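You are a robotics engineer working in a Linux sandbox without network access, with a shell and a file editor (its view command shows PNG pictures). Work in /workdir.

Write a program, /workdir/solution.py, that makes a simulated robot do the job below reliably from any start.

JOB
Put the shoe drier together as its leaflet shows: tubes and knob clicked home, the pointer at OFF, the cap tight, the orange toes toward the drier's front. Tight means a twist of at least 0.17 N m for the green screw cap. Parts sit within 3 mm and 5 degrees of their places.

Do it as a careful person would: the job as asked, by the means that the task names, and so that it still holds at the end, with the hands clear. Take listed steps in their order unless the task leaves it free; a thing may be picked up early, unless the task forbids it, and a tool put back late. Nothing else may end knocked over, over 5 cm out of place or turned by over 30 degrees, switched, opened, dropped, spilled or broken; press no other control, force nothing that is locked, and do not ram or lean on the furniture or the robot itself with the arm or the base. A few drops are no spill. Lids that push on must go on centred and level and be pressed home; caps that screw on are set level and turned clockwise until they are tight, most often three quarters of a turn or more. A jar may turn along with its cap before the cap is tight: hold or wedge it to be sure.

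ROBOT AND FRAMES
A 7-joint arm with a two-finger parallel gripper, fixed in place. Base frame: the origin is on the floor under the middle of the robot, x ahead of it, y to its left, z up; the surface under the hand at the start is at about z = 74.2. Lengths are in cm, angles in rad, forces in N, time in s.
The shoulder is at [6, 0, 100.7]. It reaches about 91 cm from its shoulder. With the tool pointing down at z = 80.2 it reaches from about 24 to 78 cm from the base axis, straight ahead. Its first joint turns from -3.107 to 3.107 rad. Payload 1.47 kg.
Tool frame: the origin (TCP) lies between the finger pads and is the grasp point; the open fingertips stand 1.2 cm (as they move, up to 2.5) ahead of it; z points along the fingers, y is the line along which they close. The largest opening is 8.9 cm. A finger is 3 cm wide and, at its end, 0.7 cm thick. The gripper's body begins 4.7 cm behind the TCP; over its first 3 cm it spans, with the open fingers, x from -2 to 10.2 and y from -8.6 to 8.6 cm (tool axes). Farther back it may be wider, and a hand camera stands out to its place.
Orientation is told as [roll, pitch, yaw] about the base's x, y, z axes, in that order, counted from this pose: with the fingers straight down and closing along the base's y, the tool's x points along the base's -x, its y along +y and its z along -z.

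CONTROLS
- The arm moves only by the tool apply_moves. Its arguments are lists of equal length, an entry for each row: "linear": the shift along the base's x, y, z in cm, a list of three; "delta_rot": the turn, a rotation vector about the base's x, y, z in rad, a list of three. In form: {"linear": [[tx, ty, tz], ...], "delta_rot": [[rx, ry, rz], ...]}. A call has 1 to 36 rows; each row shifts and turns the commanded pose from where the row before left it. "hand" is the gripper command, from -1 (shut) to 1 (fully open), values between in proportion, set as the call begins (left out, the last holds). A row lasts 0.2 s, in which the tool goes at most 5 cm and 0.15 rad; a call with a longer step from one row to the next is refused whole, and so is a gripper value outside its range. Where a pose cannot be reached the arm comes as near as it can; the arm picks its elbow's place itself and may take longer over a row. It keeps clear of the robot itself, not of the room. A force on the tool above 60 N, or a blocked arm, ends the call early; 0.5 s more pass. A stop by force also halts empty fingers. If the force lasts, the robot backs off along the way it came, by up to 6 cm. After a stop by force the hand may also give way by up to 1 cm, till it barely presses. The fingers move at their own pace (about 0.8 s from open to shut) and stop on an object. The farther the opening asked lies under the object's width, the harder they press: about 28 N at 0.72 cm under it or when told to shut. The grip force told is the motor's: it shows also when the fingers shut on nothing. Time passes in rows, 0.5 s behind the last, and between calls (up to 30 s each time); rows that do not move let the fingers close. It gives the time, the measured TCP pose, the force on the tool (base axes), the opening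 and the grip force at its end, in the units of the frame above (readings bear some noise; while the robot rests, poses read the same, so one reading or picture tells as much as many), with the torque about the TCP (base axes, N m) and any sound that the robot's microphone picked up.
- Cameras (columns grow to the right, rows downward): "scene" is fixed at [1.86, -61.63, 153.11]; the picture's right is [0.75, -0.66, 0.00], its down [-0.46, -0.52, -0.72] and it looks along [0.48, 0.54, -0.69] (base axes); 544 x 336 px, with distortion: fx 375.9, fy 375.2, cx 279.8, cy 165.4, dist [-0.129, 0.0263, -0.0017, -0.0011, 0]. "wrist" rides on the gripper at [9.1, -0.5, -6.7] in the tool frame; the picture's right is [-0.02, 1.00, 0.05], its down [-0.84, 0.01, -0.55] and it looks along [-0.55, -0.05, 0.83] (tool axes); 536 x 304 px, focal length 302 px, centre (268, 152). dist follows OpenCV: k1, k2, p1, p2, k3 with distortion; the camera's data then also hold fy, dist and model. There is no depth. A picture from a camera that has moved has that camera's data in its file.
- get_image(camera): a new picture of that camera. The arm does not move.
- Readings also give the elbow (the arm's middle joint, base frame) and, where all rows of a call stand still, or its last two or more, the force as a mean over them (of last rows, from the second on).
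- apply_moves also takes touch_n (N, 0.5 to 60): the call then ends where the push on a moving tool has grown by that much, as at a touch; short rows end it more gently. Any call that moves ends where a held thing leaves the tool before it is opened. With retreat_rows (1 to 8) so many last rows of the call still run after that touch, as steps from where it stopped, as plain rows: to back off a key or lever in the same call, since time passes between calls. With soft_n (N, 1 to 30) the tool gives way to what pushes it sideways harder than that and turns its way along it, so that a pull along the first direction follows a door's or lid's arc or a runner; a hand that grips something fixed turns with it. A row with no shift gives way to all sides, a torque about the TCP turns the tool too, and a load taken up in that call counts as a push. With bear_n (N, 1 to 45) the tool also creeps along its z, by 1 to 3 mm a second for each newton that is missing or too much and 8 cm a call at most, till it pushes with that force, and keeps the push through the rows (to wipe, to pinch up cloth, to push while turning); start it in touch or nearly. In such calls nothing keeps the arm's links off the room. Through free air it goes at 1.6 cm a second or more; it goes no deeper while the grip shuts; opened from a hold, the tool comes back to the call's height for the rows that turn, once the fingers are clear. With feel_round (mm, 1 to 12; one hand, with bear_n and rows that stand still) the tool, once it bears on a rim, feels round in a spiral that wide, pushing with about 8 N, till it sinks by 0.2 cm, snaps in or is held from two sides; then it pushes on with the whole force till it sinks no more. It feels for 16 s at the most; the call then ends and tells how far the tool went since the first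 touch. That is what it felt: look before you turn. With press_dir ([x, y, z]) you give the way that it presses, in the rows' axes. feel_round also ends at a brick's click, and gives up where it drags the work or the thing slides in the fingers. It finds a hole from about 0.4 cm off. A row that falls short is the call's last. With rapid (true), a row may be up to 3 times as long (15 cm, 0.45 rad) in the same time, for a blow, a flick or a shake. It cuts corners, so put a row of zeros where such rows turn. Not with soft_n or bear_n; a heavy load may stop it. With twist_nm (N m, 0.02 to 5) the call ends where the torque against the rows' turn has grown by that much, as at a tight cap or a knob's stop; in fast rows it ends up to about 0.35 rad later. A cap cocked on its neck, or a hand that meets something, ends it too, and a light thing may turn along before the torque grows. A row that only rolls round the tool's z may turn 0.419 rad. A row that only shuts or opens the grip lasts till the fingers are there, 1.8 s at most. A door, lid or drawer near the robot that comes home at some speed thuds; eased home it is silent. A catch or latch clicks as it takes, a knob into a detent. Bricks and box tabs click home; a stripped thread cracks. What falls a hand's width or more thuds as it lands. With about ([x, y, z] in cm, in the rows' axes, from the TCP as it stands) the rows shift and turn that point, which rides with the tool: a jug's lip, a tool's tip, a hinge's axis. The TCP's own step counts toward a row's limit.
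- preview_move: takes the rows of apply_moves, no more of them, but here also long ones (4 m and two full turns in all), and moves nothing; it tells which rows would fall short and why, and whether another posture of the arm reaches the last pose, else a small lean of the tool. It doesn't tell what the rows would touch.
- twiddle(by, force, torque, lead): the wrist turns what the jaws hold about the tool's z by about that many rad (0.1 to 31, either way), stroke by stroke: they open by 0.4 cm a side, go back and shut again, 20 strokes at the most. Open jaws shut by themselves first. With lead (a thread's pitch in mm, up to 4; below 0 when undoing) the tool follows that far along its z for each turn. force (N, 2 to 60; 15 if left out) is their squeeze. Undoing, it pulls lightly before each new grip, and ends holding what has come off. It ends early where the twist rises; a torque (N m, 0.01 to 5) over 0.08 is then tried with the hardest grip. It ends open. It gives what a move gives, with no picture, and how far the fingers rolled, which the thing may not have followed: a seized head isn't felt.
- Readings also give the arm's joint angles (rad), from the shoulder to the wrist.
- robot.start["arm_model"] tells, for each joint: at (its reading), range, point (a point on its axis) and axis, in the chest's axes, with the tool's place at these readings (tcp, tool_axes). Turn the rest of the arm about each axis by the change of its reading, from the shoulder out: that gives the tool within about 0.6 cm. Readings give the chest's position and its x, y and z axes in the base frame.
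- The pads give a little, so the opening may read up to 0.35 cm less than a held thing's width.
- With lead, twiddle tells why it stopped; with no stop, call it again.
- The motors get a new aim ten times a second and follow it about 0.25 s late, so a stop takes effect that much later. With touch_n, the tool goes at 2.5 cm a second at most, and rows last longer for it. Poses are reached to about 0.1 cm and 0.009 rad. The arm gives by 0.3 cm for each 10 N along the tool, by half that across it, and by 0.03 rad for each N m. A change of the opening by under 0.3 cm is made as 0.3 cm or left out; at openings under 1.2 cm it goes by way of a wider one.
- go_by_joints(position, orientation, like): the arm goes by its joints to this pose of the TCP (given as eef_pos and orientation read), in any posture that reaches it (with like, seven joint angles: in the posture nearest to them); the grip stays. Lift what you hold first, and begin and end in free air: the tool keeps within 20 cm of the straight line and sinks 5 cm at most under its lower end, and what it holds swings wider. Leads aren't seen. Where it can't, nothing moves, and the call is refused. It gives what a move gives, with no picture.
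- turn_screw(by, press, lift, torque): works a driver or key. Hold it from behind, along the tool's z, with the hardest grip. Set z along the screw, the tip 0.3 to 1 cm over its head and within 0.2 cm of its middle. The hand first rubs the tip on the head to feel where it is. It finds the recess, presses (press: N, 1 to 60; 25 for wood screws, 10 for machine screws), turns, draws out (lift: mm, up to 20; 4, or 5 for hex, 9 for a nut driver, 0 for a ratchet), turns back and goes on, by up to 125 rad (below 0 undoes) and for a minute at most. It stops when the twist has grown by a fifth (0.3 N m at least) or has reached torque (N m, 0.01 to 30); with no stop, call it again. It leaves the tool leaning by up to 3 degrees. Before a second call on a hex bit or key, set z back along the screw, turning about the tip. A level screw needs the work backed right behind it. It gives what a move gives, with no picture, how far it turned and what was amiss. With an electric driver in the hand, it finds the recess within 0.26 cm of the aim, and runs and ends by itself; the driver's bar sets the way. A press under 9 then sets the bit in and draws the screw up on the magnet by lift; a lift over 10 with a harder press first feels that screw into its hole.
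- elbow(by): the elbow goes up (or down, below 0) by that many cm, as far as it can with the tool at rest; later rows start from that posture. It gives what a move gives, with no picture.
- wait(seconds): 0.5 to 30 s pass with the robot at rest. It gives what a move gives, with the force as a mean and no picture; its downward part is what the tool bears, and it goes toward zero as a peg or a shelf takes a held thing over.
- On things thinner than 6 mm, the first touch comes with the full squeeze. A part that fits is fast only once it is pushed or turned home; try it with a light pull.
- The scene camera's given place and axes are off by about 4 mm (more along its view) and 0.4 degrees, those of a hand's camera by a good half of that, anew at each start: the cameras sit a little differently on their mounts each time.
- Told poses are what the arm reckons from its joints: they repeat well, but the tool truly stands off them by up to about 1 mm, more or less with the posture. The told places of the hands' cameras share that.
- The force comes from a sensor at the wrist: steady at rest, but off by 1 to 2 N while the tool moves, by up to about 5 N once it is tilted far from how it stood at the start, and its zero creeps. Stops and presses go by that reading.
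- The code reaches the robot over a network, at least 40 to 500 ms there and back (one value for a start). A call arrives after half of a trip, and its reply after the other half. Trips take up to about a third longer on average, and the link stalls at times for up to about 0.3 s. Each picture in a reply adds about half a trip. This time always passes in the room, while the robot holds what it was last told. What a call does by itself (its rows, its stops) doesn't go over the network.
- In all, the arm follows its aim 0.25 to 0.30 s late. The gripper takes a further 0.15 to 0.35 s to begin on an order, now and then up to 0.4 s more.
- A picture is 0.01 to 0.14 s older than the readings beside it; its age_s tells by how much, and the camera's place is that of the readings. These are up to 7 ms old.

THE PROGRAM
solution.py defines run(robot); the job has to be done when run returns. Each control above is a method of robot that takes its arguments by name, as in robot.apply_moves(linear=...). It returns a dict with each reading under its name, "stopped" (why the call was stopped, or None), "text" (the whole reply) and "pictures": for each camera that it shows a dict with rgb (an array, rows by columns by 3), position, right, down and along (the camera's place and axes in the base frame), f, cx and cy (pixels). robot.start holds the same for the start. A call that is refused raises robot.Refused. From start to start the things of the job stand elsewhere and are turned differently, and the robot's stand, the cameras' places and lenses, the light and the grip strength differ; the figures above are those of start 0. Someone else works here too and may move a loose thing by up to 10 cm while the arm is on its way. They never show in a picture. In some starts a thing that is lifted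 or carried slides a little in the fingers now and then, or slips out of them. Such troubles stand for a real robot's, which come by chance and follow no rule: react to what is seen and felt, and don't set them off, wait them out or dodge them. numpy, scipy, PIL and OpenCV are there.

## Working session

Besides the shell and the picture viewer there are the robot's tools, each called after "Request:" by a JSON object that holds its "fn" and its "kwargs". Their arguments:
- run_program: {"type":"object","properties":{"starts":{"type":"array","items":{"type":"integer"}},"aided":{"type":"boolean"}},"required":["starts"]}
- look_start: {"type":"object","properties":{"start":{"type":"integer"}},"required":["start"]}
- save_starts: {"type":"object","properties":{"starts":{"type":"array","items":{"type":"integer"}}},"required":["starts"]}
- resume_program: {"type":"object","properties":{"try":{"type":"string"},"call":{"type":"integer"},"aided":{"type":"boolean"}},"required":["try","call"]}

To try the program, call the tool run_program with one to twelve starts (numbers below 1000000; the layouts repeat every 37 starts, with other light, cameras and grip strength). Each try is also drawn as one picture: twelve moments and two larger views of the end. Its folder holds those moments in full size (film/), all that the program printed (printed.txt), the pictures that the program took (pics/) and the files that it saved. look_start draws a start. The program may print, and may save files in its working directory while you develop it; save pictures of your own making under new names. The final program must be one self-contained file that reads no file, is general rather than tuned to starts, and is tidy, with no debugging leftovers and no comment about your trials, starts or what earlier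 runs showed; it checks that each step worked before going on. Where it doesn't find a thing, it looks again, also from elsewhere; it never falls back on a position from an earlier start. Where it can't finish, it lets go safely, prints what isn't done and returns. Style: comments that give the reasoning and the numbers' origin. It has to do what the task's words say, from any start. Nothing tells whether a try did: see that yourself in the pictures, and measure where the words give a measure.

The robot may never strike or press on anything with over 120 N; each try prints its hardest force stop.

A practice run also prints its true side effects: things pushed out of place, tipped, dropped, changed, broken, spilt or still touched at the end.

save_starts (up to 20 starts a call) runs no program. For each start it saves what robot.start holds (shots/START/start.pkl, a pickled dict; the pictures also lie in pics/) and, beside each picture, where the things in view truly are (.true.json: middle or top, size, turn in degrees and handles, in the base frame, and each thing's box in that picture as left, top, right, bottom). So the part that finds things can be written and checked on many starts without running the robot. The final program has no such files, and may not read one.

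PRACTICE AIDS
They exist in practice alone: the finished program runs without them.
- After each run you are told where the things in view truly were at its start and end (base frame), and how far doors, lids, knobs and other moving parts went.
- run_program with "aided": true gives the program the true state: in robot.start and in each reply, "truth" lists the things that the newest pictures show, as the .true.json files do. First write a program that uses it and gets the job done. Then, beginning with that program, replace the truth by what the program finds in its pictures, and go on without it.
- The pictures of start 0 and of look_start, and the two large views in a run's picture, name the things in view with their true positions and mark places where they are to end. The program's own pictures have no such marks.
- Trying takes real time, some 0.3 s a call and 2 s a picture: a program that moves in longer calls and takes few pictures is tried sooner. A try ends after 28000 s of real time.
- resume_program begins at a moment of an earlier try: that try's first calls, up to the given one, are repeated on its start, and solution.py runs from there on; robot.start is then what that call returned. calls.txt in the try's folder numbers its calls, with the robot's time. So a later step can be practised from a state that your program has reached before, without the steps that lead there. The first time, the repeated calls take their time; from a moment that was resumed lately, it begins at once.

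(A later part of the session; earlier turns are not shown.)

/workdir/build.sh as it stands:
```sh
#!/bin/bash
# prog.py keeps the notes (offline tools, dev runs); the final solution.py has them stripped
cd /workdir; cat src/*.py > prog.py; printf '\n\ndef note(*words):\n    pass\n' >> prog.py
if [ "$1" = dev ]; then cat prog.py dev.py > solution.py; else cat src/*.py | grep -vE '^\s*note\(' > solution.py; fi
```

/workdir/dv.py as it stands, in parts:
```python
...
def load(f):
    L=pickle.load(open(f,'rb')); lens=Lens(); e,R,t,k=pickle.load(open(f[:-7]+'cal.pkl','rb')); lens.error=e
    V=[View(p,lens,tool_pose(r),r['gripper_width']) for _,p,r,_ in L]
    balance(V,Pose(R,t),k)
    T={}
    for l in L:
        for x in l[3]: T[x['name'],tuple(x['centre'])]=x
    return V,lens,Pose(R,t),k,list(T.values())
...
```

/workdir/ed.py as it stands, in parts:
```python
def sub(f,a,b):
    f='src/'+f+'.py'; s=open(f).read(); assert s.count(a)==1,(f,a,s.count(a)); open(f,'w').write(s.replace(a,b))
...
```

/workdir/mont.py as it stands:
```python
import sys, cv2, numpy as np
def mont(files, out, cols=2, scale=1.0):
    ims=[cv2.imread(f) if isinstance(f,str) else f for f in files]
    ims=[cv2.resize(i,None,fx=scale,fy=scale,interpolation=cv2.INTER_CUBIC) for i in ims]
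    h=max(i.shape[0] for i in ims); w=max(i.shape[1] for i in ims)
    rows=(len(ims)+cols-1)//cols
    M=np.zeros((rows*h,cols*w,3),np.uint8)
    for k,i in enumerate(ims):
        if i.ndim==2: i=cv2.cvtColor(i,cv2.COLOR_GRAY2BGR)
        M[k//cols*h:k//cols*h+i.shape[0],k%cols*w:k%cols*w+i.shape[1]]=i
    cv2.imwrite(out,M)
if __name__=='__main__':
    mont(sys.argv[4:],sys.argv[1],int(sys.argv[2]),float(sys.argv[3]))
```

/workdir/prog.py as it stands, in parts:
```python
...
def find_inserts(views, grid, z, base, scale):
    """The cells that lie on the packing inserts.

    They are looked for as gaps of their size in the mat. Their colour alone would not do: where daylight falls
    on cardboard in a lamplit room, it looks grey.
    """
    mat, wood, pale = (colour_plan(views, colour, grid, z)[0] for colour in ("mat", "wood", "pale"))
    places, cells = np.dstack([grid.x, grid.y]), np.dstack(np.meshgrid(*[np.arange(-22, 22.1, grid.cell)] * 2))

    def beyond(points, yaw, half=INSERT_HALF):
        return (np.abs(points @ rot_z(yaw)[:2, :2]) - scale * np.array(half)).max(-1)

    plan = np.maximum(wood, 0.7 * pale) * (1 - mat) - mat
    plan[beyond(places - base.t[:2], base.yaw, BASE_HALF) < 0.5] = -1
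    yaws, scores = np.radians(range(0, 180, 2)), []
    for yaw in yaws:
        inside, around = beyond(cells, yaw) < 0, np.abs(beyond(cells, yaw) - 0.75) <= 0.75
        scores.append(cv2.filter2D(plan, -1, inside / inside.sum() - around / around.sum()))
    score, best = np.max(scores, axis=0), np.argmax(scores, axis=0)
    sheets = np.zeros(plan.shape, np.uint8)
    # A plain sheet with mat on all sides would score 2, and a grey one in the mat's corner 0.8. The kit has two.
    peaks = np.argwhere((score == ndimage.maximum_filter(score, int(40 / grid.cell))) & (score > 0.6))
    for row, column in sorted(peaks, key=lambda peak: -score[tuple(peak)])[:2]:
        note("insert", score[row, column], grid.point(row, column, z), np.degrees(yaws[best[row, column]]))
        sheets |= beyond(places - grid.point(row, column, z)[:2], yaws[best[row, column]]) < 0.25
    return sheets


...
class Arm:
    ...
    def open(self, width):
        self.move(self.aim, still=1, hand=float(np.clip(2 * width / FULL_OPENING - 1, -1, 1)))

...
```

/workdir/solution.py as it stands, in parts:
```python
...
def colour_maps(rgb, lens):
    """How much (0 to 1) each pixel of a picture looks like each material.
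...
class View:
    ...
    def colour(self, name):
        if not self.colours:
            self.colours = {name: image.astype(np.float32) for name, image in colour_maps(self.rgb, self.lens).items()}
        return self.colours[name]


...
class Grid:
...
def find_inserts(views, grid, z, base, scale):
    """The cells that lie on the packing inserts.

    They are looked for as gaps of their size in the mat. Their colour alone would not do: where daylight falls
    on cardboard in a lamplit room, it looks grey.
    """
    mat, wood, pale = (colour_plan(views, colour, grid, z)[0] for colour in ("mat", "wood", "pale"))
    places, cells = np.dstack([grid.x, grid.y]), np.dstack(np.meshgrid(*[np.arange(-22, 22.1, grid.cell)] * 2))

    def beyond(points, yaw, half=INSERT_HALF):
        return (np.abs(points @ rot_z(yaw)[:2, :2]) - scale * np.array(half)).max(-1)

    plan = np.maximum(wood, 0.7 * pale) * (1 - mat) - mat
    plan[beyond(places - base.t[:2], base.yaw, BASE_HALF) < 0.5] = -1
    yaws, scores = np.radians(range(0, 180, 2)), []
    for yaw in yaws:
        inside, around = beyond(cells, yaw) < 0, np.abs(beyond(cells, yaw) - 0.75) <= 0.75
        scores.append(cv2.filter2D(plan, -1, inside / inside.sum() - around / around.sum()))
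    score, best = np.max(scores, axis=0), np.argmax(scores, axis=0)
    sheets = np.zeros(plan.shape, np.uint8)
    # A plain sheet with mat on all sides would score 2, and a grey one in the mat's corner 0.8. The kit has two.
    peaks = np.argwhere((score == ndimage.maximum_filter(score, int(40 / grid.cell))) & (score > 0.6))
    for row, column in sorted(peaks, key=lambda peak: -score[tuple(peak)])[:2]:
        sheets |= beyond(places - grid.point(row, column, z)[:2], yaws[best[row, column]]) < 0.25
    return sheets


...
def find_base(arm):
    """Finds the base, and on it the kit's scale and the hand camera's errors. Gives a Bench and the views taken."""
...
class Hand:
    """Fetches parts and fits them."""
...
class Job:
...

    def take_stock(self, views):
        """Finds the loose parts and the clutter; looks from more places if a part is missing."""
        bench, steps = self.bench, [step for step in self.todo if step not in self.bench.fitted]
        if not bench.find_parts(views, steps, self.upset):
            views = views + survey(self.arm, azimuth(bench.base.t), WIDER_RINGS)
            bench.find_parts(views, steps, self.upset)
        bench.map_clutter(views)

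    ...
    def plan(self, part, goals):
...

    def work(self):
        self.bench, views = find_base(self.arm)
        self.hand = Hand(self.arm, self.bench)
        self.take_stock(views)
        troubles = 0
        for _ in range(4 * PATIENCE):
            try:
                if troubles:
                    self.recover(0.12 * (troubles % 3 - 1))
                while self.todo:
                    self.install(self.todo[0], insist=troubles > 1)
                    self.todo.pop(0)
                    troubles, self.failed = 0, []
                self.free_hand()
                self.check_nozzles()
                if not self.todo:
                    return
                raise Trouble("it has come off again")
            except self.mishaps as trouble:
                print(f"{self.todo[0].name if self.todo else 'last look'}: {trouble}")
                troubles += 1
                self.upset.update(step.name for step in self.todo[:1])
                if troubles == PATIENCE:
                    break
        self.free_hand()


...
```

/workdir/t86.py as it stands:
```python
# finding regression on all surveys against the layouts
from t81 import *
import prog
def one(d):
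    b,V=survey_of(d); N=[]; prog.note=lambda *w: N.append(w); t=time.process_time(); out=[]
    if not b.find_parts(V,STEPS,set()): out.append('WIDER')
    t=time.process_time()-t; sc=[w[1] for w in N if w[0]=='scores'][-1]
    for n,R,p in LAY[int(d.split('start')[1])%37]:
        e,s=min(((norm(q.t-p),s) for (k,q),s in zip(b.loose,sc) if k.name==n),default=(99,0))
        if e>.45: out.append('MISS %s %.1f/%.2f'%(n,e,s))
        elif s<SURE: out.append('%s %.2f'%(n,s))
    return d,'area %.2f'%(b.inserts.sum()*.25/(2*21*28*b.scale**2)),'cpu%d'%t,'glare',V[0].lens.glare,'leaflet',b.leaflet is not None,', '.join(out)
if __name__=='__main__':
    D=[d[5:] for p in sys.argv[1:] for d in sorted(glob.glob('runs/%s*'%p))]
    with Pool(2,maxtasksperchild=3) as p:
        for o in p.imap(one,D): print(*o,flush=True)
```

```bash
cd /workdir; cmp solution.py clean_048.py && echo same; ls -la runs/050_start237; cat runs/050_start237/printed.txt; tail -62 runs/050_start237/calls.txt | tr '\n' ';'; echo; ls -la --time-style=full-iso runs/050_start237/pics | tail -5; ps aux | grep -c t86; free -m; grep -v "True $" v/t86.txt | tail -5; wc -l v/t86.txt
```

```text
same
total 1812
drwxr-xr-x   4 agent agent    4096 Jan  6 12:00 .
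drwxr-xr-x 251 agent agent   12288 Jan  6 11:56 ..
-rw-r--r--   1 agent agent    2122 Jan  1  1970 calls.txt
drwxr-xr-x   2 agent agent    4096 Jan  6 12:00 film
-rw-r--r--   1 agent agent 1698088 Jan  1  1970 film.png
drwxr-xr-x   2 agent agent    4096 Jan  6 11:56 pics
-rw-r--r--   1 agent agent      43 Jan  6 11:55 printed.txt
-rw-r--r--   1 agent agent  122665 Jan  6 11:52 solution.py
cedar: the part slipped out of the fingers
36 43.8 s get_image;37 46.4 s go_by_joints;38 46.5 s get_image;39 49.2 s go_by_joints;40 49.3 s get_image;41 81.2 s go_by_joints;42 82.9 s apply_moves;43 83.1 s get_image;44 84.1 s apply_moves;45 86.0 s apply_moves;46 87.7 s apply_moves;47 89.0 s apply_moves;48 90.2 s go_by_joints;49 91.6 s go_by_joints;50 92.7 s apply_moves;51 94.4 s apply_moves;52 95.6 s apply_moves;53 96.9 s go_by_joints;54 98.0 s go_by_joints;55 100.0 s apply_moves;56 103.4 s go_by_joints;57 103.6 s get_image;58 105.1 s go_by_joints;59 105.2 s get_image;60 106.6 s go_by_joints;61 106.8 s get_image;62 108.9 s go_by_joints;63 109.1 s get_image;64 110.7 s go_by_joints;65 110.8 s get_image;66 112.2 s go_by_joints;67 112.4 s get_image;68 114.8 s go_by_joints;69 115.0 s get_image;70 117.2 s go_by_joints;71 117.4 s get_image;72 119.1 s go_by_joints;73 119.2 s get_image;74 121.5 s go_by_joints;75 121.6 s get_image;76 123.9 s go_by_joints;77 124.1 s get_image;78 125.5 s go_by_joints;79 125.7 s get_image;80 128.1 s go_by_joints;81 128.3 s get_image;82 129.9 s go_by_joints;83 130.1 s get_image;84 132.1 s go_by_joints;85 132.3 s get_image;86 136.3 s go_by_joints;87 136.5 s get_image;88 139.2 s go_by_joints;89 139.3 s get_image;90 141.9 s go_by_joints;91 142.0 s get_image;92 144.6 s go_by_joints;93 144.8 s get_image;94 147.2 s go_by_joints;95 149.4 s apply_moves;96 152.7 s apply_moves;97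 153.8 s apply_moves;
-rw-r--r-- 1 agent agent 236089 1970-01-01 00:00:00.000000000 +0000 106_wrist.png
-rw-r--r-- 1 agent agent    201 1970-01-01 00:00:00.000000000 +0000 108_wrist.json
-rw-r--r-- 1 agent agent 242938 1970-01-01 00:00:00.000000000 +0000 108_wrist.png
-rw-r--r-- 1 agent agent    196 1970-01-01 00:00:00.000000000 +0000 110_wrist.json
-rw-r--r-- 1 agent agent 246786 1970-01-01 00:00:00.000000000 +0000 110_wrist.png
1
               total        used        free      shared  buff/cache   available
Mem:            3983         312        3723          13         142        3671
Swap:              0           0           0
044_start191 area 1.05 cpu167 glare 175 leaflet True long tube 0.66, long tube 0.70, short tube 0.68, short tube 0.68
044_start192 area 1.04 cpu233 glare 175 leaflet True long tube 0.71, short tube 0.71, blue nozzle 0.73, filter 0.71
043_start1051 area 1.05 cpu136 glare 175 leaflet True blue nozzle 0.67, filter 0.70
032_start173 area 1.04 cpu34 glare 175 leaflet True MISS cedar 0.5/0.93
032_start179 area 1.05 cpu138 glare 190 leaflet True orange nozzle 0.70
126 v/t86.txt
```

View /workdir/runs/050_start237/film.png

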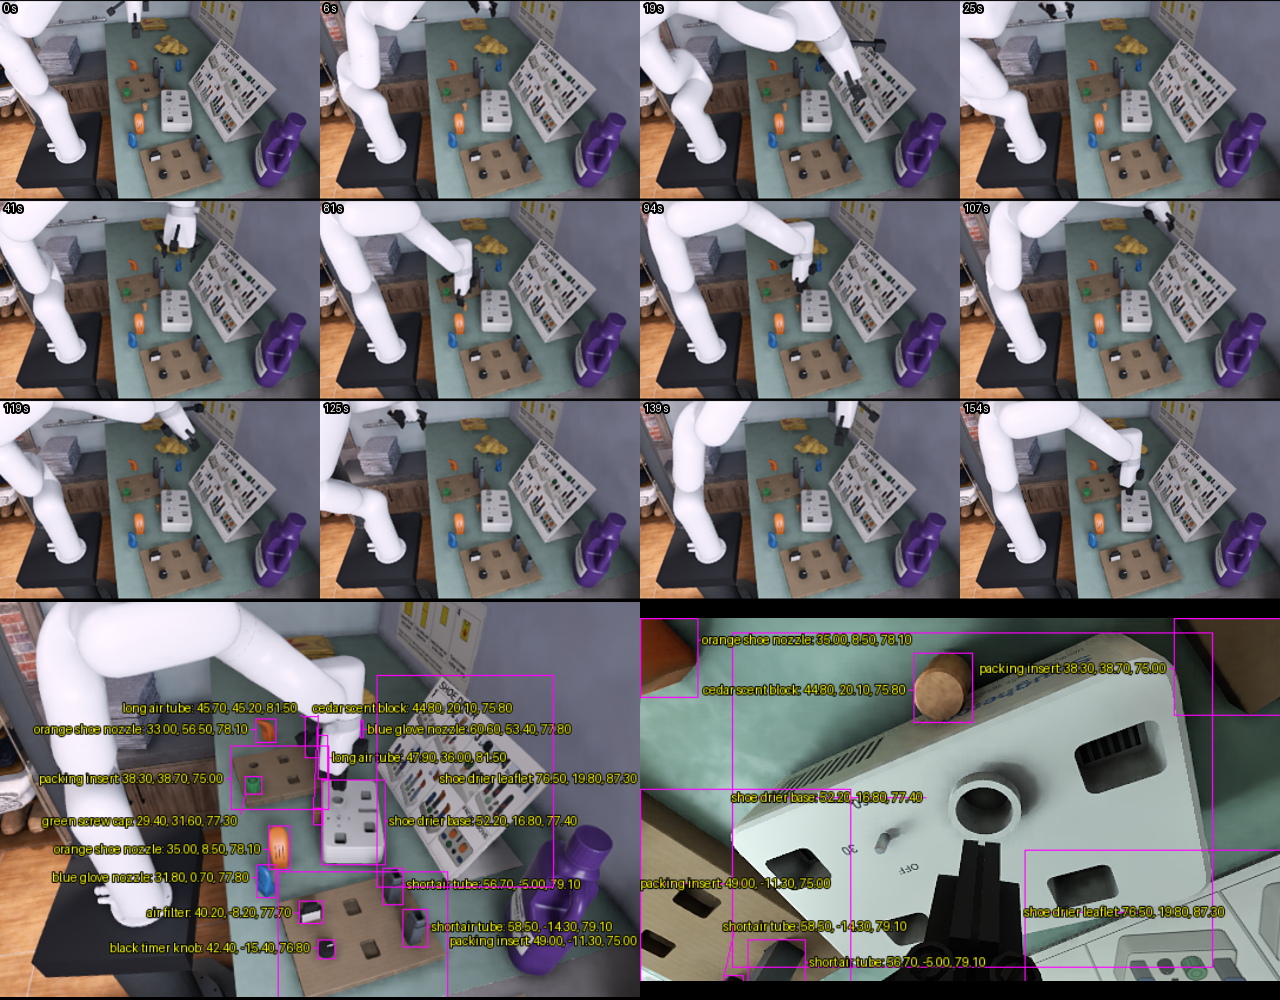

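```bash
cd /workdir && cat src/60_arm*
```

```text
# ---------------------------------------------------------------------------------------------
# Driving the arm
# ---------------------------------------------------------------------------------------------

GIVE_ALONG, GIVE_ACROSS = 0.03, 0.015  # cm for each N on the tool
CREEP = 0.35  # pushing down on something firm, the arm bends the hand outward by this share of its aim's descent


def pushed(aim, depth):
    """The aim that bears down by so much more on something firm, without letting the hand creep."""
    return aim.shifted(-depth * (UP + CREEP * rot_z(azimuth(aim.t))[:, 0]))


class Arm:
    """The robot's controls in terms of poses. `aim` is the commanded pose, `tool` the measured one."""

    def __init__(self, robot):
        self.robot, self.lens, self.sounds, self.zero = robot, Lens(), [], np.zeros(4)
        self.take(robot.start)
        self.aim = self.tool
        picture = robot.get_image(camera="wrist")["pictures"]["wrist"]
        self.eye = View(picture, self.lens, self.tool, self.opening)  # kept for the camera's geometry
        self.mount = self.tool.inverse() @ self.eye.told

    def take(self, reading):
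        self.tool, self.joints = tool_pose(reading), np.array(reading["joint angles"])
        self.opening, self.stopped = reading["gripper_width"], reading.get("stopped")
        self.load = np.r_[reading.get("mean force", reading["wrist_force"]), reading["torque"][2]]
        for heard in re.findall(r"^heard: (.*)", reading.get("text", ""), re.MULTILINE):
            self.sounds += re.findall(r"\w+", heard)
        if not self.stopped and "out of reach" in reading.get("text", ""):
            self.stopped = "the arm does not reach that far"
        if self.stopped and "left the tool" in self.stopped:
            self.aim = self.tool
            raise Trouble("the part slipped out of the fingers")

    def tare(self):
        """The sensor's zero creeps, so it is taken anew whenever the hand rests in free air."""
        self.zero = self.load

    @property
    def force(self):
        return (self.load - self.zero)[:3]

    @property
    def twist(self):
        """The torque against a clockwise turn about the vertical."""
        return (self.load - self.zero)[3]

    def look(self):
        picture = self.robot.get_image(camera="wrist")["pictures"]["wrist"]
        self.tool = camera_pose(picture) @ self.mount.inverse()  # the arm may have settled since the last reading
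        return View(picture, self.lens, self.tool, self.opening)

    def would_see(self, tool, point):
        pixel = self.eye.project(self.eye.tool(tool.local(point)))
        return (pixel > 25).all() and (pixel < np.array(self.eye.grey.shape[::-1]) - 25).all()

    def move(self, goal, step=3.0, turn=0.14, pivot=None, still=0, **options):
        """Goes straight to the goal, turning about `pivot`. Gives the reason if it was stopped."""
        start = self.aim
        pivot = start.t if pivot is None else pivot
        rotation = rot_vector(goal.R @ start.R.T)
        shift = goal.t - start.turned(rotation, pivot).t
        count = math.ceil(max(1, norm(shift) / step, norm(rotation) / turn))
        poses = [start.turned(rotation * part, pivot).shifted(shift * part) for part in np.linspace(0, 1, count + 1)]
        rest = [[0.0, 0.0, 0.0]] * still
        for first in range(0, count, 36 - still):
            leg = poses[first:first + 37 - still]
            self.take(self.robot.apply_moves(linear=np.diff([pose.t for pose in leg], axis=0).tolist() + rest,
                                             delta_rot=[(rotation / count).tolist()] * (len(leg) - 1) + rest,
                                             **options))
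            self.aim = leg[-1]
            if self.stopped:
                # After a touch the robot's aim stays on the line of the move; otherwise it is the measured pose.
                part = (self.tool.t - start.t) @ unit(shift) / max(norm(shift), 1e-9)
                on_line = start.turned(rotation * part, pivot).shifted(shift * part)
                self.aim = on_line if "on the row's line" in self.stopped else self.tool
                break
        return self.stopped

    def glide(self, goal, **options):
        """A straight move that is to meet nothing."""
        if self.move(goal, **options):
            raise Trouble(self.stopped)

    def touch(self, goal, force, step):
        """Goes toward the goal until something pushes back with this force, and tells whether it did."""
        stopped = self.move(goal, step=step, touch_n=force)
        if stopped and "as was asked" not in stopped:
            raise Trouble(stopped)
        return bool(stopped)

    def trimmed(self, goal):
        """The aim that brings the measured pose to the goal, if the arm stays off its aim as it is now."""
        return goal @ self.tool.inverse() @ self.aim

    def lean(self, force, pliant=False):
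        """One small step toward pushing down with this force, giving way to whatever pushes sideways.

        If `pliant`, it also gives way to a twist; otherwise the hand is taken to bear on something firm.
        """
        down = np.clip(GIVE_ALONG * (force - self.force[2]), -0.25, 0.25)
        if pliant:
            aim = self.aim.turned(np.clip(0.08 * self.twist, -0.015, 0.015) * UP, self.aim.t).raised(-down)
        else:
            aim = pushed(self.aim, down)
        self.glide(aim.shifted(np.r_[0.8 * GIVE_ACROSS * self.force[:2], 0.0]), still=2)

    def swing(self, goal, joints, start=None):
        """Goes by the joints, which keeps the elbow high. A way that the robot refuses is gone in halves."""
        start = self.joints if start is None else start
        orientation = Rotation.from_matrix(goal.R @ TOOL_DOWN).as_euler("xyz")
        try:
            self.take(self.robot.go_by_joints(position=goal.t.tolist(), orientation=orientation.tolist(),
                                              like=joints.tolist()))
        except self.robot.Refused:
            if np.abs(joints - start).max() < 0.35:  # so short an arc is within 1 cm of its chord
                return self.glide(goal)
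            halfway = (start + joints) / 2
            self.swing(forward(halfway)[0], halfway, start)
            return self.swing(goal, joints, halfway)
        self.aim = self.tool if self.stopped else goal
        if self.stopped:
            raise Trouble(self.stopped)

    def open(self, width):
        self.move(self.aim, still=1, hand=float(np.clip(2 * width / FULL_OPENING - 1, -1, 1)))

    def shut(self):
        self.open(0.0)
```

```bash
cd /workdir && sed -n '360,470p' runs/050_start232/calls.txt | sed 's/apply_moves/a/; s/go_by_joints/J/; s/get_image/IMG/' | tr '\n' ';'; echo; python3 - <<'E'
import cv2,glob,os,json
from mont import mont
d='runs/050_start232'
F=sorted(glob.glob(d+'/pics/*_wrist.png')); C=[l.split() for l in open(d+'/calls.txt') if 'get_image' in l]
F=F[::-1]; C=C[::-1]; ims=[]
for f,c in list(zip(F,C))[:62][::-1]:
    z=json.load(open(f[:-3]+'json'))['position']
    if z[2]<115:
        im=cv2.imread(f); cv2.putText(im,os.path.basename(f)[:3]+' call '+c[0],(5,20),0,.7,(0,0,255),2); ims.append(im)
print(len(ims)); mont(ims[:24],'v/a.png',4,0.8)
E
```

```text
360 597.2 s a;361 598.0 s a;362 599.4 s a;363 601.3 s a;364 603.2 s a;365 604.1 s a;366 606.2 s J;367 607.8 s a;368 607.9 s IMG;369 608.9 s a;370 612.3 s a;371 613.9 s a;372 615.1 s a;373 616.6 s J;374 620.7 s J;375 620.8 s IMG;376 624.9 s a;377 625.0 s IMG;378 626.1 s a;379 628.6 s a;380 629.4 s a;381 630.6 s a;382 630.7 s IMG;383 631.9 s a;384 635.8 s a;385 636.8 s a;386 638.5 s a;387 638.5 s IMG;388 643.3 s J;389 644.6 s J;390 647.6 s a;391 649.1 s a;392 650.9 s a;393 652.2 s J;394 653.4 s J;395 655.2 s a;396 658.4 s J;397 658.5 s IMG;398 661.0 s J;399 661.1 s IMG;400 662.4 s J;401 662.5 s IMG;402 663.8 s J;403 663.9 s IMG;404 665.3 s J;405 665.4 s IMG;406 667.5 s J;407 667.5 s IMG;408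 669.9 s J;409 670.0 s IMG;410 672.2 s J;411 672.3 s IMG;412 673.7 s J;413 673.8 s IMG;414 676.0 s J;415 676.1 s IMG;416 679.0 s J;417 679.1 s IMG;418 680.4 s J;419 680.5 s IMG;420 683.0 s J;421 683.1 s IMG;422 684.8 s J;423 684.9 s IMG;424 686.7 s J;425 686.8 s IMG;426 690.4 s J;427 690.4 s IMG;428 693.0 s J;429 693.1 s IMG;430 695.6 s J;431 695.7 s IMG;432 698.2 s J;433 698.3 s IMG;434 713.2 s J;435 715.0 s a;436 715.1 s IMG;437 716.0 s a;438 719.5 s a;439 721.1 s a;440 722.3 s a;441 723.6 s J;442 725.4 s J;443 725.5 s IMG;444 729.7 s a;445 729.8 s IMG;446 730.7 s a;447 732.9 s a;448 733.8 s a;449 735.0 s a;450 735.1 s IMG;451 736.2 s a;452 740.2 s a;453 741.6 s a;454 743.5 s a;455 743.6 s IMG;456 744.9 s J;457 749.4 s J;458 750.6 s J;459 752.0 s a;460 752.1 s IMG;461 753.0 s a;462 756.5 s a;463 758.1 s a;464 759.3 s a;465 761.5 s J;466 764.0 s J;467 765.2 s J;468 765.3 s IMG;469 769.2 s a;470 769.3 s IMG;
39
```

View /workdir/v/a.png

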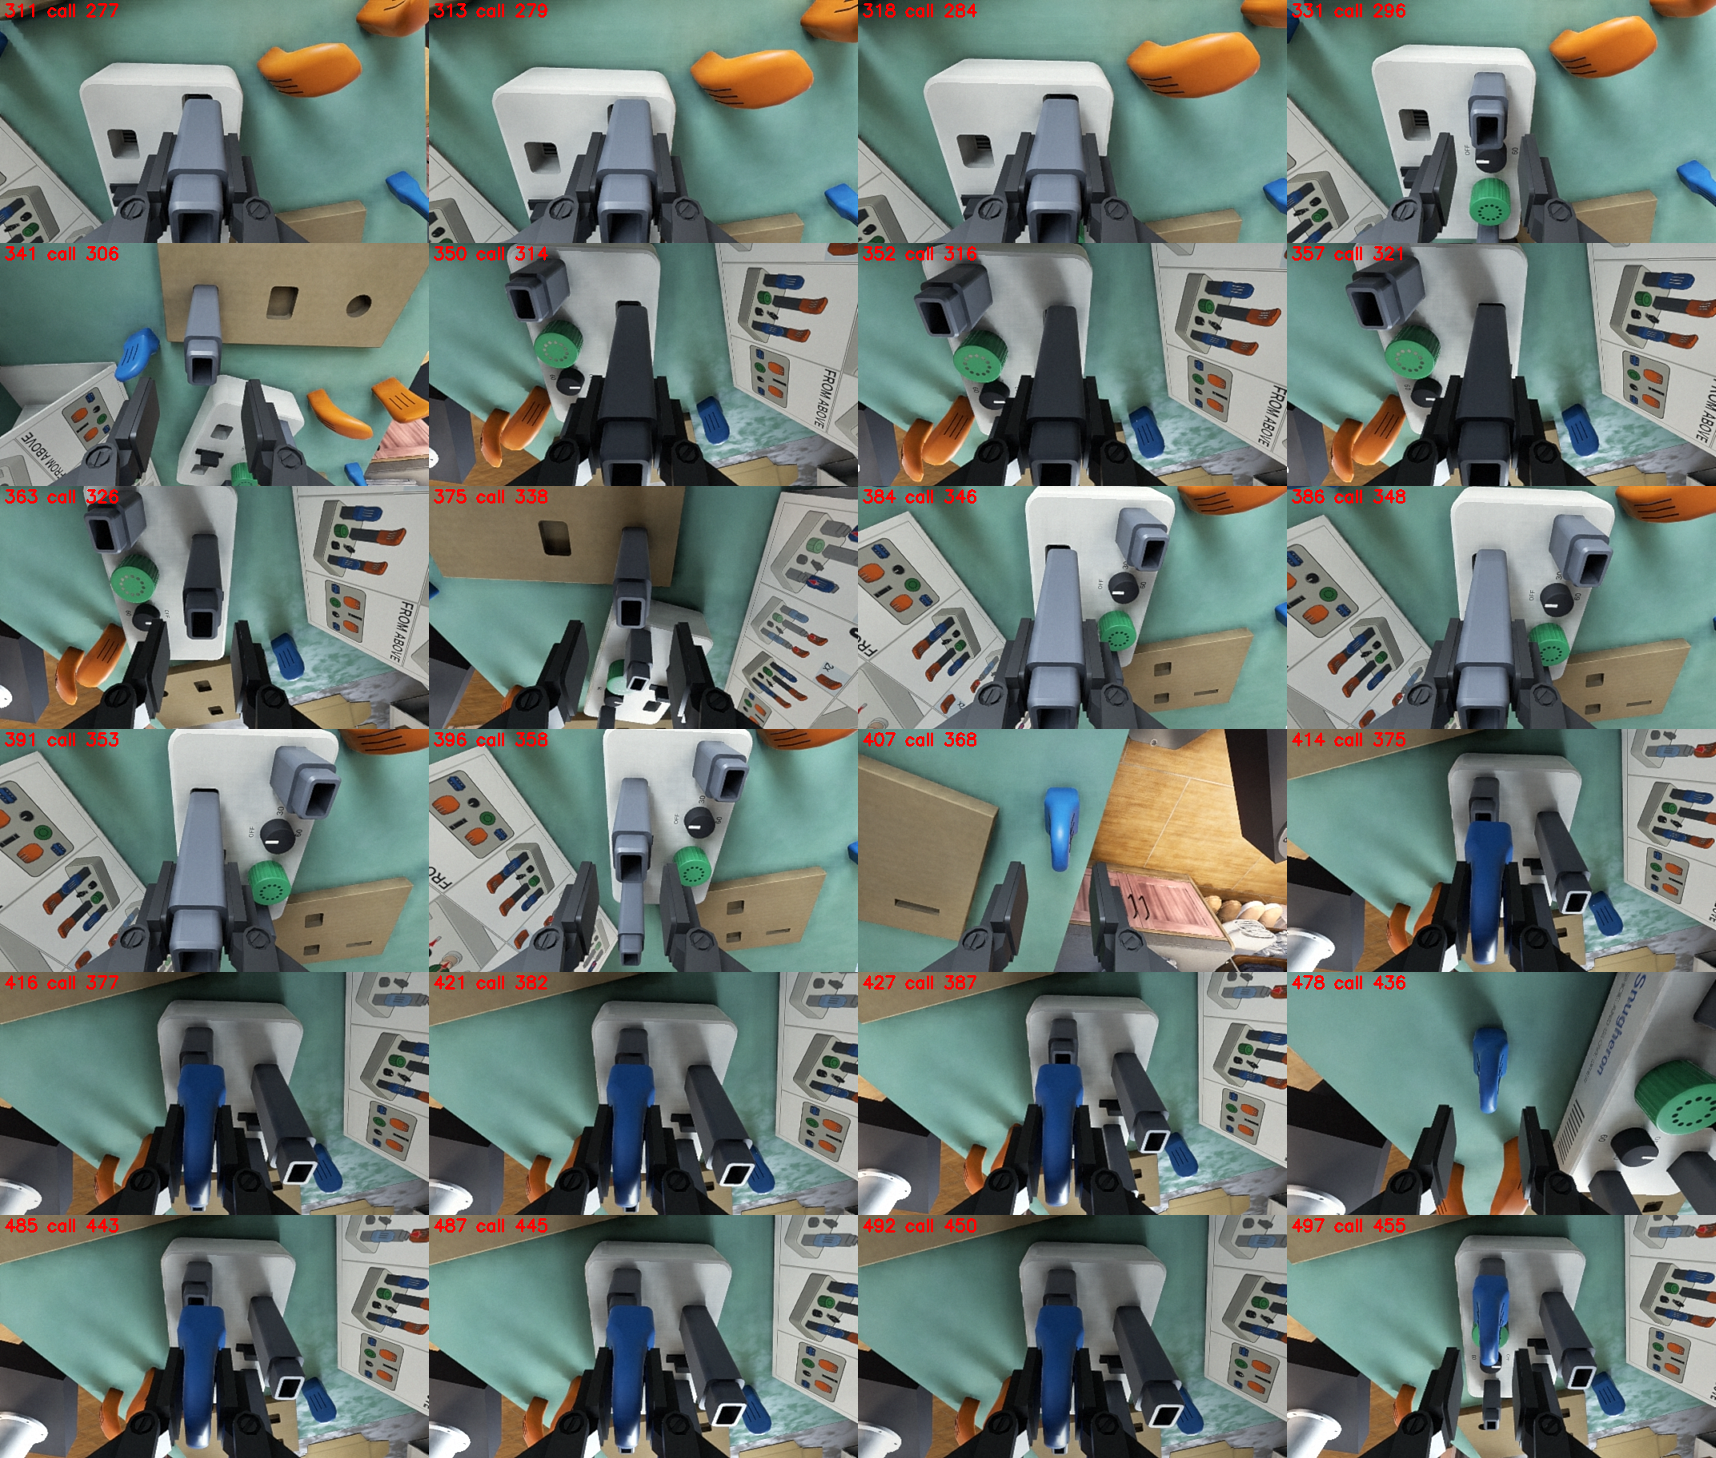

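```bash
cd /workdir; grep -l "passed its limit" runs/*/trace.txt runs/*/printed.txt; for f in $(grep -l "passed its limit" runs/*/trace.txt); do echo $f; grep -B2 "passed its limit" $f | cut -c1-330 | head -12; done; echo; grep -h -B1 "^# sink" runs/049_start219/trace.txt | grep -o "stopped.*" | head -5
```

```text
runs/008_start13/trace.txt
runs/008_start2/trace.txt
runs/008_start21/trace.txt
runs/010_start6/trace.txt
runs/016_start20/trace.txt
runs/016_start33/trace.txt
runs/019_start131/trace.txt
runs/029_start20/trace.txt
runs/050_start232/printed.txt
runs/008_start13/trace.txt
  117 apply {'bear_n': 30} t=167.2 p=[41.14, 37.89, 83.58] o=[0.009, 0.009, 0.595] F=[-10.0, -10.9, 28.0] mF=[-9.69, -10.67, 26.82] T=[-0.19, 0.2, -0.11] w=3.15 j7=-2.913 ez=126.71  ['heard: snap']
# bear 30 -0.228 0
  118 apply {'bear_n': 45} t=169.9 p=[41.28, 38.03, 83.41] o=[-0.003, 0.005, 0.599] F=[-2.5, -3.6, 4.0] mF=[-13.13, -14.1, 41.92] T=[0.06, 0.07, 0.02] w=3.12 j7=-2.899 ez=126.6 stopped in row 8: the force on the tool passed its limit at 60 N (the readings are from after the stop); the c ['heard: pop', 'stops so far: 1, the harde
runs/008_start2/trace.txt
  108 apply {'bear_n': 15} t=181.7 p=[40.84, 36.28, 83.72] o=[0.003, -0.009, -3.004] F=[-4.8, -4.7, 13.7] mF=[-4.72, -4.68, 13.64] T=[-0.16, 0.11, 0.0] w=2.92 j7=0.675 ez=127.29  
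# bear 15 0.096 0
  109 apply {'bear_n': 30} t=183.3 p=[41.02, 36.3, 83.14] o=[0.002, -0.003, -3.005] F=[0.3, 0.3, 0.1] mF=[-5.07, -6.36, 18.65] T=[-0.04, 0.02, -0.01] w=2.92 j7=0.675 ez=127.19 stopped in row 5: the force on the tool passed its limit at 60 N (the readings are from after the stop); the c ['stops so far: 1, the hardest at 60 N', 's
# bear 30 -0.517 0
  110 apply {'bear_n': 45} t=184.5 p=[41.1, 36.4, 83.2] o=[0.0, -0.002, -3.005] F=[0.2, 0.4, 0.1] mF=[-3.62, -3.74, 10.99] T=[-0.05, 0.02, -0.01] w=2.92 j7=0.675 ez=127.18 stopped in row 4: the force on the tool passed its limit at 60 N (the readings are from after the stop); the c ['stops so far: 2, the hardest at 60 N', 'stopp
runs/008_start21/trace.txt
  112 apply {'bear_n': 15} t=185.1 p=[56.14, -0.89, 82.15] o=[0.005, 0.005, -2.3] F=[-6.6, 0.0, 15.3] mF=[-5.99, -0.1, 13.69] T=[-0.02, 0.14, -0.01] w=3.12 j7=-0.862 ez=127.11  
# bear 15 0.059 0
  113 apply {'bear_n': 30} t=186.8 p=[56.16, -0.83, 81.68] o=[0.002, 0.004, -2.295] F=[0.5, 0.2, 1.0] mF=[-8.25, 0.69, 19.13] T=[-0.02, 0.0, 0.01] w=3.12 j7=-0.866 ez=126.9 stopped in row 5: the force on the tool passed its limit at 60 N (the readings are from after the stop); the c ['heard: snap', 'stops so far: 1, the hardest 
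# bear 30 -0.409 0
  114 apply {'bear_n': 45} t=188.2 p=[56.18, -0.82, 81.68] o=[-0.002, 0.002, -2.295] F=[-0.1, 0.4, 0.9] mF=[-7.5, 0.95, 11.63] T=[-0.02, 0.03, 0.02] w=3.12 j7=-0.866 ez=126.9 stopped in row 4: the force on the tool passed its limit at 60 N (the readings are from after the stop); the c ['stops so far: 2, the hardest at 60 N', 'st
runs/010_start6/trace.txt
  598 apply {'hand': 0.13520986152176184} t=1421.6 p=[46.68, 44.29, 84.71] o=[0.0, -0.002, 2.589] F=[0.6, -1.0, -0.5] mF=[0.56, -0.9, -0.25] T=[0.15, 0.1, 0.0] w=5.0 j7=1.773 ez=119.2  
  599 apply {} t=1427.2 p=[46.75, 44.2, 84.87] o=[0.003, 0.005, -0.691] F=[0.8, -0.9, -0.4] mF=[0.88, -1.0, -0.47] T=[0.13, 0.12, -0.01] w=5.0 j7=-1.063 ez=113.5  
  600 apply {'hand': -1.0} t=1428.8 p=[46.72, 44.23, 85.11] o=[0.004, 0.005, -0.693] F=[0.8, -1.2, -0.5] mF=[0.7, -1.25, 1.02] T=[0.18, 0.13, -0.01] w=0.0 j7=-1.063 ez=113.61 stopped in row 1: the force on the tool passed its limit at 60 N (the readings are from after the stop); the c 
runs/016_start20/trace.txt
# REFUSED go_by_joints it found no way there; nothing moved {'position': [26.002655757913868, 26.529746346543824, 81.48065799475079], 'orientation': [0.0, -0.9471975511965977, 1.7642236535057438], 'like': [0.47302797232368893, -0.0993375198294375, 0.0, 2.8635718449710343, 1.561949599898601, 0.8951257565508767, 0.4711146617637683
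  138 apply {} t=236.6 p=[19.45, 19.46, 77.08] o=[0.714, 0.593, 2.473] F=[11.0, 7.3, 23.7] mF=None T=[0.26, -0.64, 0.14] w=4.33 j7=2.25 ez=126.3  
  139 apply {} t=237.6 p=[18.1, 19.02, 76.61] o=[0.743, 0.496, 2.437] F=[0.3, -0.2, -0.9] mF=None T=[-0.02, 0.05, -0.03] w=4.33 j7=2.171 ez=126.48 stopped in row 3: the force on the tool passed its limit at 60 N (the readings are from after the stop); the c ["out of reach, approached as far as the arm can: row 3 (row 3: the arm 
# SETUPFAIL stopped in row 3: the force on the tool passed its limit at 60 N (the readings are from after the stop); the commanded pose is now the measured one
runs/016_start33/trace.txt
  243 apply {} t=589.4 p=[59.4, -38.19, 103.64] o=[-0.742, 0.461, 1.444] F=[0.8, -0.2, -1.2] mF=None T=[-0.05, 0.0, -0.02] w=4.28 j7=0.82 ez=128.7  
  244 apply {} t=591.8 p=[50.65, -33.53, 85.75] o=[-0.368, -0.337, 0.773] F=[1.0, -0.7, -0.8] mF=None T=[0.07, 0.1, 0.03] w=4.28 j7=1.141 ez=127.7  
  245 apply {} t=593.2 p=[49.49, -31.13, 84.32] o=[-0.19, -0.456, 0.536] F=[0.3, -0.9, -0.8] mF=None T=[0.11, 0.0, 0.04] w=4.28 j7=1.286 ez=127.81 stopped in row 4: the force on the tool passed its limit at 61 N (the readings are from after the stop); the c 
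# SETUPFAIL stopped in row 4: the force on the tool passed its limit at 61 N (the readings are from after the stop); the commanded pose is now the measured one
runs/019_start131/trace.txt
  713 apply {'touch_n': 3} t=1151.4 p=[9.41, 73.65, 79.4] o=[0.0, 0.244, -1.744] F=[0.5, -0.1, 0.7] mF=None T=[-0.04, 0.07, 0.02] w=0.0 j7=0.162 ez=112.81 stopped in row 12: the force on the tool changed by as much as was asked; the commanded pose now lies on the r 
  714 apply {} t=1152.6 p=[9.41, 73.62, 79.39] o=[0.0, 0.246, -1.744] F=[0.5, 1.3, 2.7] mF=[0.47, 1.03, 2.66] T=[-0.04, 0.04, 0.01] w=0.0 j7=0.164 ez=112.9  
  715 apply {'touch_n': 15} t=1154.0 p=[9.25, 72.42, 79.32] o=[0.002, 0.246, -1.746] F=[0.5, 0.1, 0.0] mF=None T=[-0.01, 0.07, 0.01] w=0.0 j7=0.169 ez=114.3 stopped in row 5: the force on the tool passed its limit at 60 N (the readings are from after the stop); the c 
--
  755 apply {'touch_n': 3} t=1234.5 p=[9.2, 74.01, 79.41] o=[-0.005, 0.248, -1.747] F=[0.4, 0.0, 0.6] mF=None T=[-0.06, 0.07, 0.01] w=0.0 j7=0.166 ez=112.5 stopped in row 12: the force on the tool changed by as much as was asked; the commanded pose now lies on the r 
  756 apply {} t=1235.7 p=[9.2, 73.97, 79.42] o=[-0.005, 0.251, -1.747] F=[0.4, 1.4, 2.9] mF=[0.44, 1.35, 2.46] T=[-0.05, 0.04, 0.01] w=0.0 j7=0.168 ez=112.59  
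  757 apply {'touch_n': 15} t=1237.1 p=[9.0, 72.78, 79.31] o=[-0.005, 0.248, -1.747] F=[0.1, -0.7, 1.5] mF=None T=[-0.04, 0.13, 0.01] w=0.0 j7=0.171 ez=113.91 stopped in row 5: the force on the tool passed its limit at 60 N (the readings are from after the stop); the c 
--
  900 apply {'touch_n': 3} t=1503.0 p=[8.98, 72.67, 79.18] o=[-0.248, -0.005, 2.967] F=[0.8, 0.4, 0.2] mF=None T=[-0.07, 0.11, 0.03] w=0.0 j7=1.761 ez=113.99 stopped in row 11: the force on the tool changed by as much as was asked; the commanded pose now lies on the r 
  901 apply {} t=1504.2 p=[8.97, 72.67, 79.18] o=[-0.253, -0.005, 2.967] F=[0.8, 1.4, 2.7] mF=[0.7, 1.25, 2.59] T=[0.0, 0.08, 0.04] w=0.0 j7=1.761 ez=114.09  
  902 apply {'touch_n': 15} t=1506.1 p=[8.61, 70.45, 78.93] o=[-0.249, -0.005, 2.967] F=[0.6, 0.2, 0.6] mF=None T=[-0.05, 0.06, 0.02] w=0.0 j7=1.772 ez=116.1 stopped in row 7: the force on the tool passed its limit at 60 N (the readings are from after the stop); the c 
--
runs/029_start20/trace.txt
  235 look[61]
# refit blue nozzle 0.740 [ 0.052 -0.169 -0.   ]
  236 apply {} t=412.7 p=[22.86, 37.16, 80.92] o=[0.134, -0.587, -1.696] F=[1.2, -0.7, -0.3] mF=None T=[0.05, 0.09, -0.05] w=6.86 j7=-0.086 ez=124.69 stopped in row 2: the force on the tool passed its limit at 82 N (the readings are from after the stop); the c 
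# SETUPFAIL stopped in row 2: the force on the tool passed its limit at 82 N (the readings are from after the stop); the commanded pose is now the measured one

stopped in row 20: the force on the tool changed by as much as was asked; the commanded pose now lies on the r 
stopped in row 8: the force on the tool changed by as much as was asked; the commanded pose now lies on the ro 
stopped in row 25: the force on the tool changed by as much as was asked; the commanded pose now lies on the r 
stopped in row 12: the force on the tool changed by as much as was asked; the commanded pose now lies on the r 
stopped in row 8: the force on the tool changed by as much as was asked; the commanded pose now lies on the ro 
```

```bash
cd /workdir && cat dev.py | head -60; cat ed.py; grep -n "colour(" src/*.py | cut -c1-170; grep -n -B2 -A22 "^Step" src/20_shapes.py
```

```text
# ======== dev hooks ========
import pickle as _pk, traceback as _tb, time as _tm
np.set_printoptions(precision=3, suppress=True, linewidth=220)
_LOG = []; _TXT = []; _ST = {}
_SKIP = ('time','eef_pos','orientation','wrist_force','torque','gripper_width','grasp_force','joint angles','elbow','chest position','chest axes',"joints allow a turn about the tool's z of",'mean force','stopped','stops so far')
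def note(*w):
    _TXT.append('# ' + ' '.join('%.3f' % x if isinstance(x, (float, np.floating)) else str(x) for x in w))
class _Spy:
    def __init__(s, r): s._r = r; s.start = r.start; s.Refused = r.Refused; s.last = r.start; s.n = 0
    def __getattr__(s, name):
        def call(**kw):
            try: r = getattr(s._r, name)(**kw)
            except s._r.Refused as e:
                _TXT.append('# REFUSED %s %s %s' % (name, e, kw if name != 'apply_moves' else '')); raise
            s.n += 1
            if name == 'get_image':
                j = _ST.get('job'); b = j and j.bench
                p = dict(r['pictures'][kw['camera']]); p['rgb'] = cv2.imencode('.png', p['rgb'])[1]
                _LOG.append(dict(n=s.n, pic=p, reading={k: v for k, v in s.last.items() if k not in ('pictures', 'truth')}, truth=r.get('truth'),
                                 held=j and j.hand and j.hand.held and (j.hand.held.kind.name, j.hand.held.pose.R, j.hand.held.pose.t), base=b and (b.base.R, b.base.t, b.scale),
                                 parts=b and [(k.name, q.R, q.t) for k, q in b.parts()], lens=j and (j.arm.lens.error.copy(), j.arm.lens.gain.copy())))
                _TXT.append('  %d look[%d]' % (s.n, len(_LOG) - 1))
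            elif 'eef_pos' in r:
                s.last = r
                ex = [l for l in r['text'].split('\n') if l.split(':')[0] not in _SKIP and not l.startswith('stopped')]
                _TXT.append('  %d %s %s t=%s p=%s o=%s F=%s mF=%s T=%s w=%s j7=%s ez=%s %s %s' % (s.n, name[:5], {k: v for k, v in kw.items() if np.ndim(v) == 0}, r['time'], r['eef_pos'], r['orientation'], r['wrist_force'], r.get('mean force'), r['torque'], r['gripper_width'], r['joint angles'][6], r['elbow'][2], (r['stopped'] or '')[:110], ex or ''))
            return r
        return call
_run = run; _init = Job.__init__
def _i(self, robot):
    _init(self, robot); _ST['job'] = self
Job.__init__ = _i
def run(robot):
    t0 = _tm.process_time()
    try: _run(_Spy(robot))
    except Exception: print(_tb.format_exc()[-700:]); _TXT.append(_tb.format_exc())
    note('cpu', _tm.process_time() - t0)
    open('trace.txt', 'w').write('\n'.join(_TXT) + '\n'); _pk.dump(_LOG, open('log.pkl', 'wb'))
def sub(f,a,b):
    f='src/'+f+'.py'; s=open(f).read(); assert s.count(a)==1,(f,a,s.count(a)); open(f,'w').write(s.replace(a,b))
def between(f,a,b,new):
    f='src/'+f+'.py'; s=open(f).read(); assert s.count(a)==1,(f,a,s.count(a)); i=s.index(a); j=s.index(b,i+1) if b else len(s); open(f,'w').write(s[:i]+new+s[j:])
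src/40_views.py:129:    def colour(self, name):
src/40_views.py:279:            return match_edges(view, pose, points, directions, masks[view], view.colour(kind.colour), reach, -1, 0.1)
src/50_finding.py:62:        colour = cv2.warpAffine(view.colour(kind.colour), crop, tuple(size)) * clear
src/50_finding.py:91:        total += seen * sample(view.colour(colour), pixels)
src/50_finding.py:253:    coloured, pale = np.maximum(view.colour("mat"), view.colour("wood")) > 0.5, view.colour("pale") > 0.5
52-# stands if set down a little off its seat (the cap: on the cedar block), where it meets the seat's mouth,
53-# where it stops when merely set in, and where it is when it is home.
54:Step = namedtuple("Step", "name place rim mouth stop home")
55-STEPS = ([Step("cedar", NECK, NECK_HEIGHT, NECK_HEIGHT, -1.4, -1.4), Step("filter", SLOT, 0.0, 0.0, -4.0, -4.0),
56-          Step("knob", SHAFT, SHAFT_HEIGHT, SHAFT_HEIGHT, 0.2, 0.05), Step("cap", NECK, 2.2, NECK_HEIGHT, 0.48, 0.0)]
57-         + [Step("short tube", place, 0.0, 0.0, -2.25, -2.4) for place in FRONT_SOCKETS]
58-         + [Step("long tube", place, 0.0, 0.0, -2.25, -2.4) for place in BACK_SOCKETS]
59-         + [Step("blue nozzle", place, 6.6, 6.6, 5.0, 5.0) for place in FRONT_SOCKETS]
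60-         + [Step("orange nozzle", place, 11.6, 11.6, 10.0, 10.0) for place in BACK_SOCKETS])
61-
62-
63-def rounded_rectangle(half_x, half_y, radius, per_corner=4):
64-    """Its outline, counter-clockwise."""
65-    radius = min(radius, half_x - 1e-3, half_y - 1e-3)
66-    arc = np.linspace(0, math.pi / 2, per_corner)
67-    return np.concatenate([
68-        np.c_[sx * (half_x - radius) + radius * np.cos(arc + i * math.pi / 2),
69-              sy * (half_y - radius) + radius * np.sin(arc + i * math.pi / 2)]
70-        for i, (sx, sy) in enumerate([(1, 1), (-1, 1), (-1, -1), (1, -1)])])
71-
72-
73-def along_segments(starts, ends, lengths, spacing):
74-    """Evenly spread points on a set of segments, with each one's direction."""
75-    total = np.cumsum(lengths)
76-    at = np.arange(spacing / 2, total[-1], spacing)
```

```bash
cd /workdir && export OMP_NUM_THREADS=1 && python3 - <<'E'
from ed import sub
sub('40_views','''    def colour(self, name):
        if not self.colours:
            self.colours = {name: image.astype(np.float32) for name, image in colour_maps(self.rgb, self.lens).items()}
        return self.colours[name]
''','''    def colour(self, name):
        """One of the colour maps. They are kept as bytes, since a survey holds hundreds of them."""
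        if not self.colours:
            self.colours = {key: np.uint8(255 * image + 0.5) for key, image in colour_maps(self.rgb, self.lens).items()}
        return self.colours[name].astype(np.float32) / 255
''')
sub('50_finding','''    yaws, scores = np.radians(range(0, 180, 2)), []
    for yaw in yaws:
        inside, around = beyond(cells, yaw) < 0, np.abs(beyond(cells, yaw) - 0.75) <= 0.75
        scores.append(cv2.filter2D(plan, -1, inside / inside.sum() - around / around.sum()))
    score, best = np.max(scores, axis=0), np.argmax(scores, axis=0)
''','''    score, best_yaw = np.zeros((2, *plan.shape))
    for yaw in np.radians(range(0, 180, 2)):
        inside, around = beyond(cells, yaw) < 0, np.abs(beyond(cells, yaw) - 0.75) <= 0.75
        match = cv2.filter2D(plan, -1, inside / inside.sum() - around / around.sum())
        score, best_yaw = np.maximum(score, match), np.where(match > score, yaw, best_yaw)
''')
sub('50_finding','np.degrees(yaws[best[row, column]])','np.degrees(best_yaw[row, column])')
sub('50_finding','yaws[best[row, column]]) < 0.25','best_yaw[row, column]) < 0.25')
sub('90_job','''    def work(self):
        self.bench, views = find_base(self.arm)
        self.hand = Hand(self.arm, self.bench)
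        self.take_stock(views)
        troubles = 0
''','''    def work(self):
        self.look_round()
        troubles = 0
''')
sub('90_job','''    def take_stock(self, views):
''','''    def look_round(self):
        """The first survey, which finds the base and then all else."""
        self.bench, views = find_base(self.arm)
        self.hand = Hand(self.arm, self.bench)
        self.take_stock(views)

    def take_stock(self, views):
''')
E
./build.sh && python3 -m py_compile solution.py && awk 'length>120' solution.py; python3 unused.py
sed -i 's/^N=numbers(d)\[-19:\];/del V; N=numbers(d)[-19:];/' t92.py; timeout 570 python3 t92.py
```

```text
unused def run 2323
unused arg match _ 729
import peak MB 115 now 115 cpu 1
base peak MB 182 now 178 cpu 1
insert 1.4512377977371216 [38.5   38.5   75.893] 102.0
insert 1.4413269758224487 [ 49.    -11.5    75.893] 100.0
scores [0.826 0.78  0.886 0.864 0.923 0.812 0.937 0.851 0.838 0.897 0.93  0.903]
True
parts peak MB 234 now 234 cpu 33
clutter peak MB 246 now 231 cpu 34
base 0.9718137254901961 2379 [-0.01   0.002] 0.000346690469418931
drier peak MB 246 now 195 cpu 35
insert 1.4795246124267578 [ 49.    -11.5    75.893] 102.0
insert 1.4711591005325317 [38.5   38.5   75.893] 102.0
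scores [0.803 0.774 0.887 0.845 0.923 0.839 0.931 0.845 0.86  0.737 0.929 0.905]
True
parts peak MB 246 now 235 cpu 69
clutter peak MB 248 now 248 cpu 70
long tube [45.807 45.17  74.738] 103 0.0 False
long tube [47.905 35.844 74.735] 102 0.0 False
short tube [ 58.512 -14.411  74.744] 102 0.0 False
short tube [56.723 -5.124 74.769] 101 0.0 False
orange nozzle [34.993  7.242 74.004] -178 0.0 False
orange nozzle [33.822 57.244 73.986] -40 0.0 False
blue nozzle [60.604 53.314 74.007] 48 0.0 False
blue nozzle [31.772  0.59  73.975] 127 0.0 False
filter [40.18  -8.231 74.702] 102 0.0 False
cedar [44.775 20.002 74.   ] -2 0.0 False
cap [29.381 31.533 75.948] 2 0.0 False
knob [ 42.369 -15.463  75.89 ] -80 0.0 False
```

```bash
cd /workdir && export OMP_NUM_THREADS=1; timeout 575 python3 t86.py 046_start214 044_start192 044_start191 044_start1008 044_start1051 032_start179
```

```text
046_start214 area 1.04 cpu140 glare 175 leaflet True filter 0.64
044_start192 area 1.04 cpu221 glare 175 leaflet True long tube 0.72, short tube 0.71, filter 0.71
044_start191 area 1.05 cpu166 glare 175 leaflet True long tube 0.66, long tube 0.69, short tube 0.68, short tube 0.68
044_start1008 area 1.04 cpu101 glare 175 leaflet True short tube 0.73
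044_start1051 area 1.04 cpu139 glare 175 leaflet True blue nozzle 0.70, filter 0.71
032_start179 area 1.05 cpu136 glare 190 leaflet True orange nozzle 0.70
```

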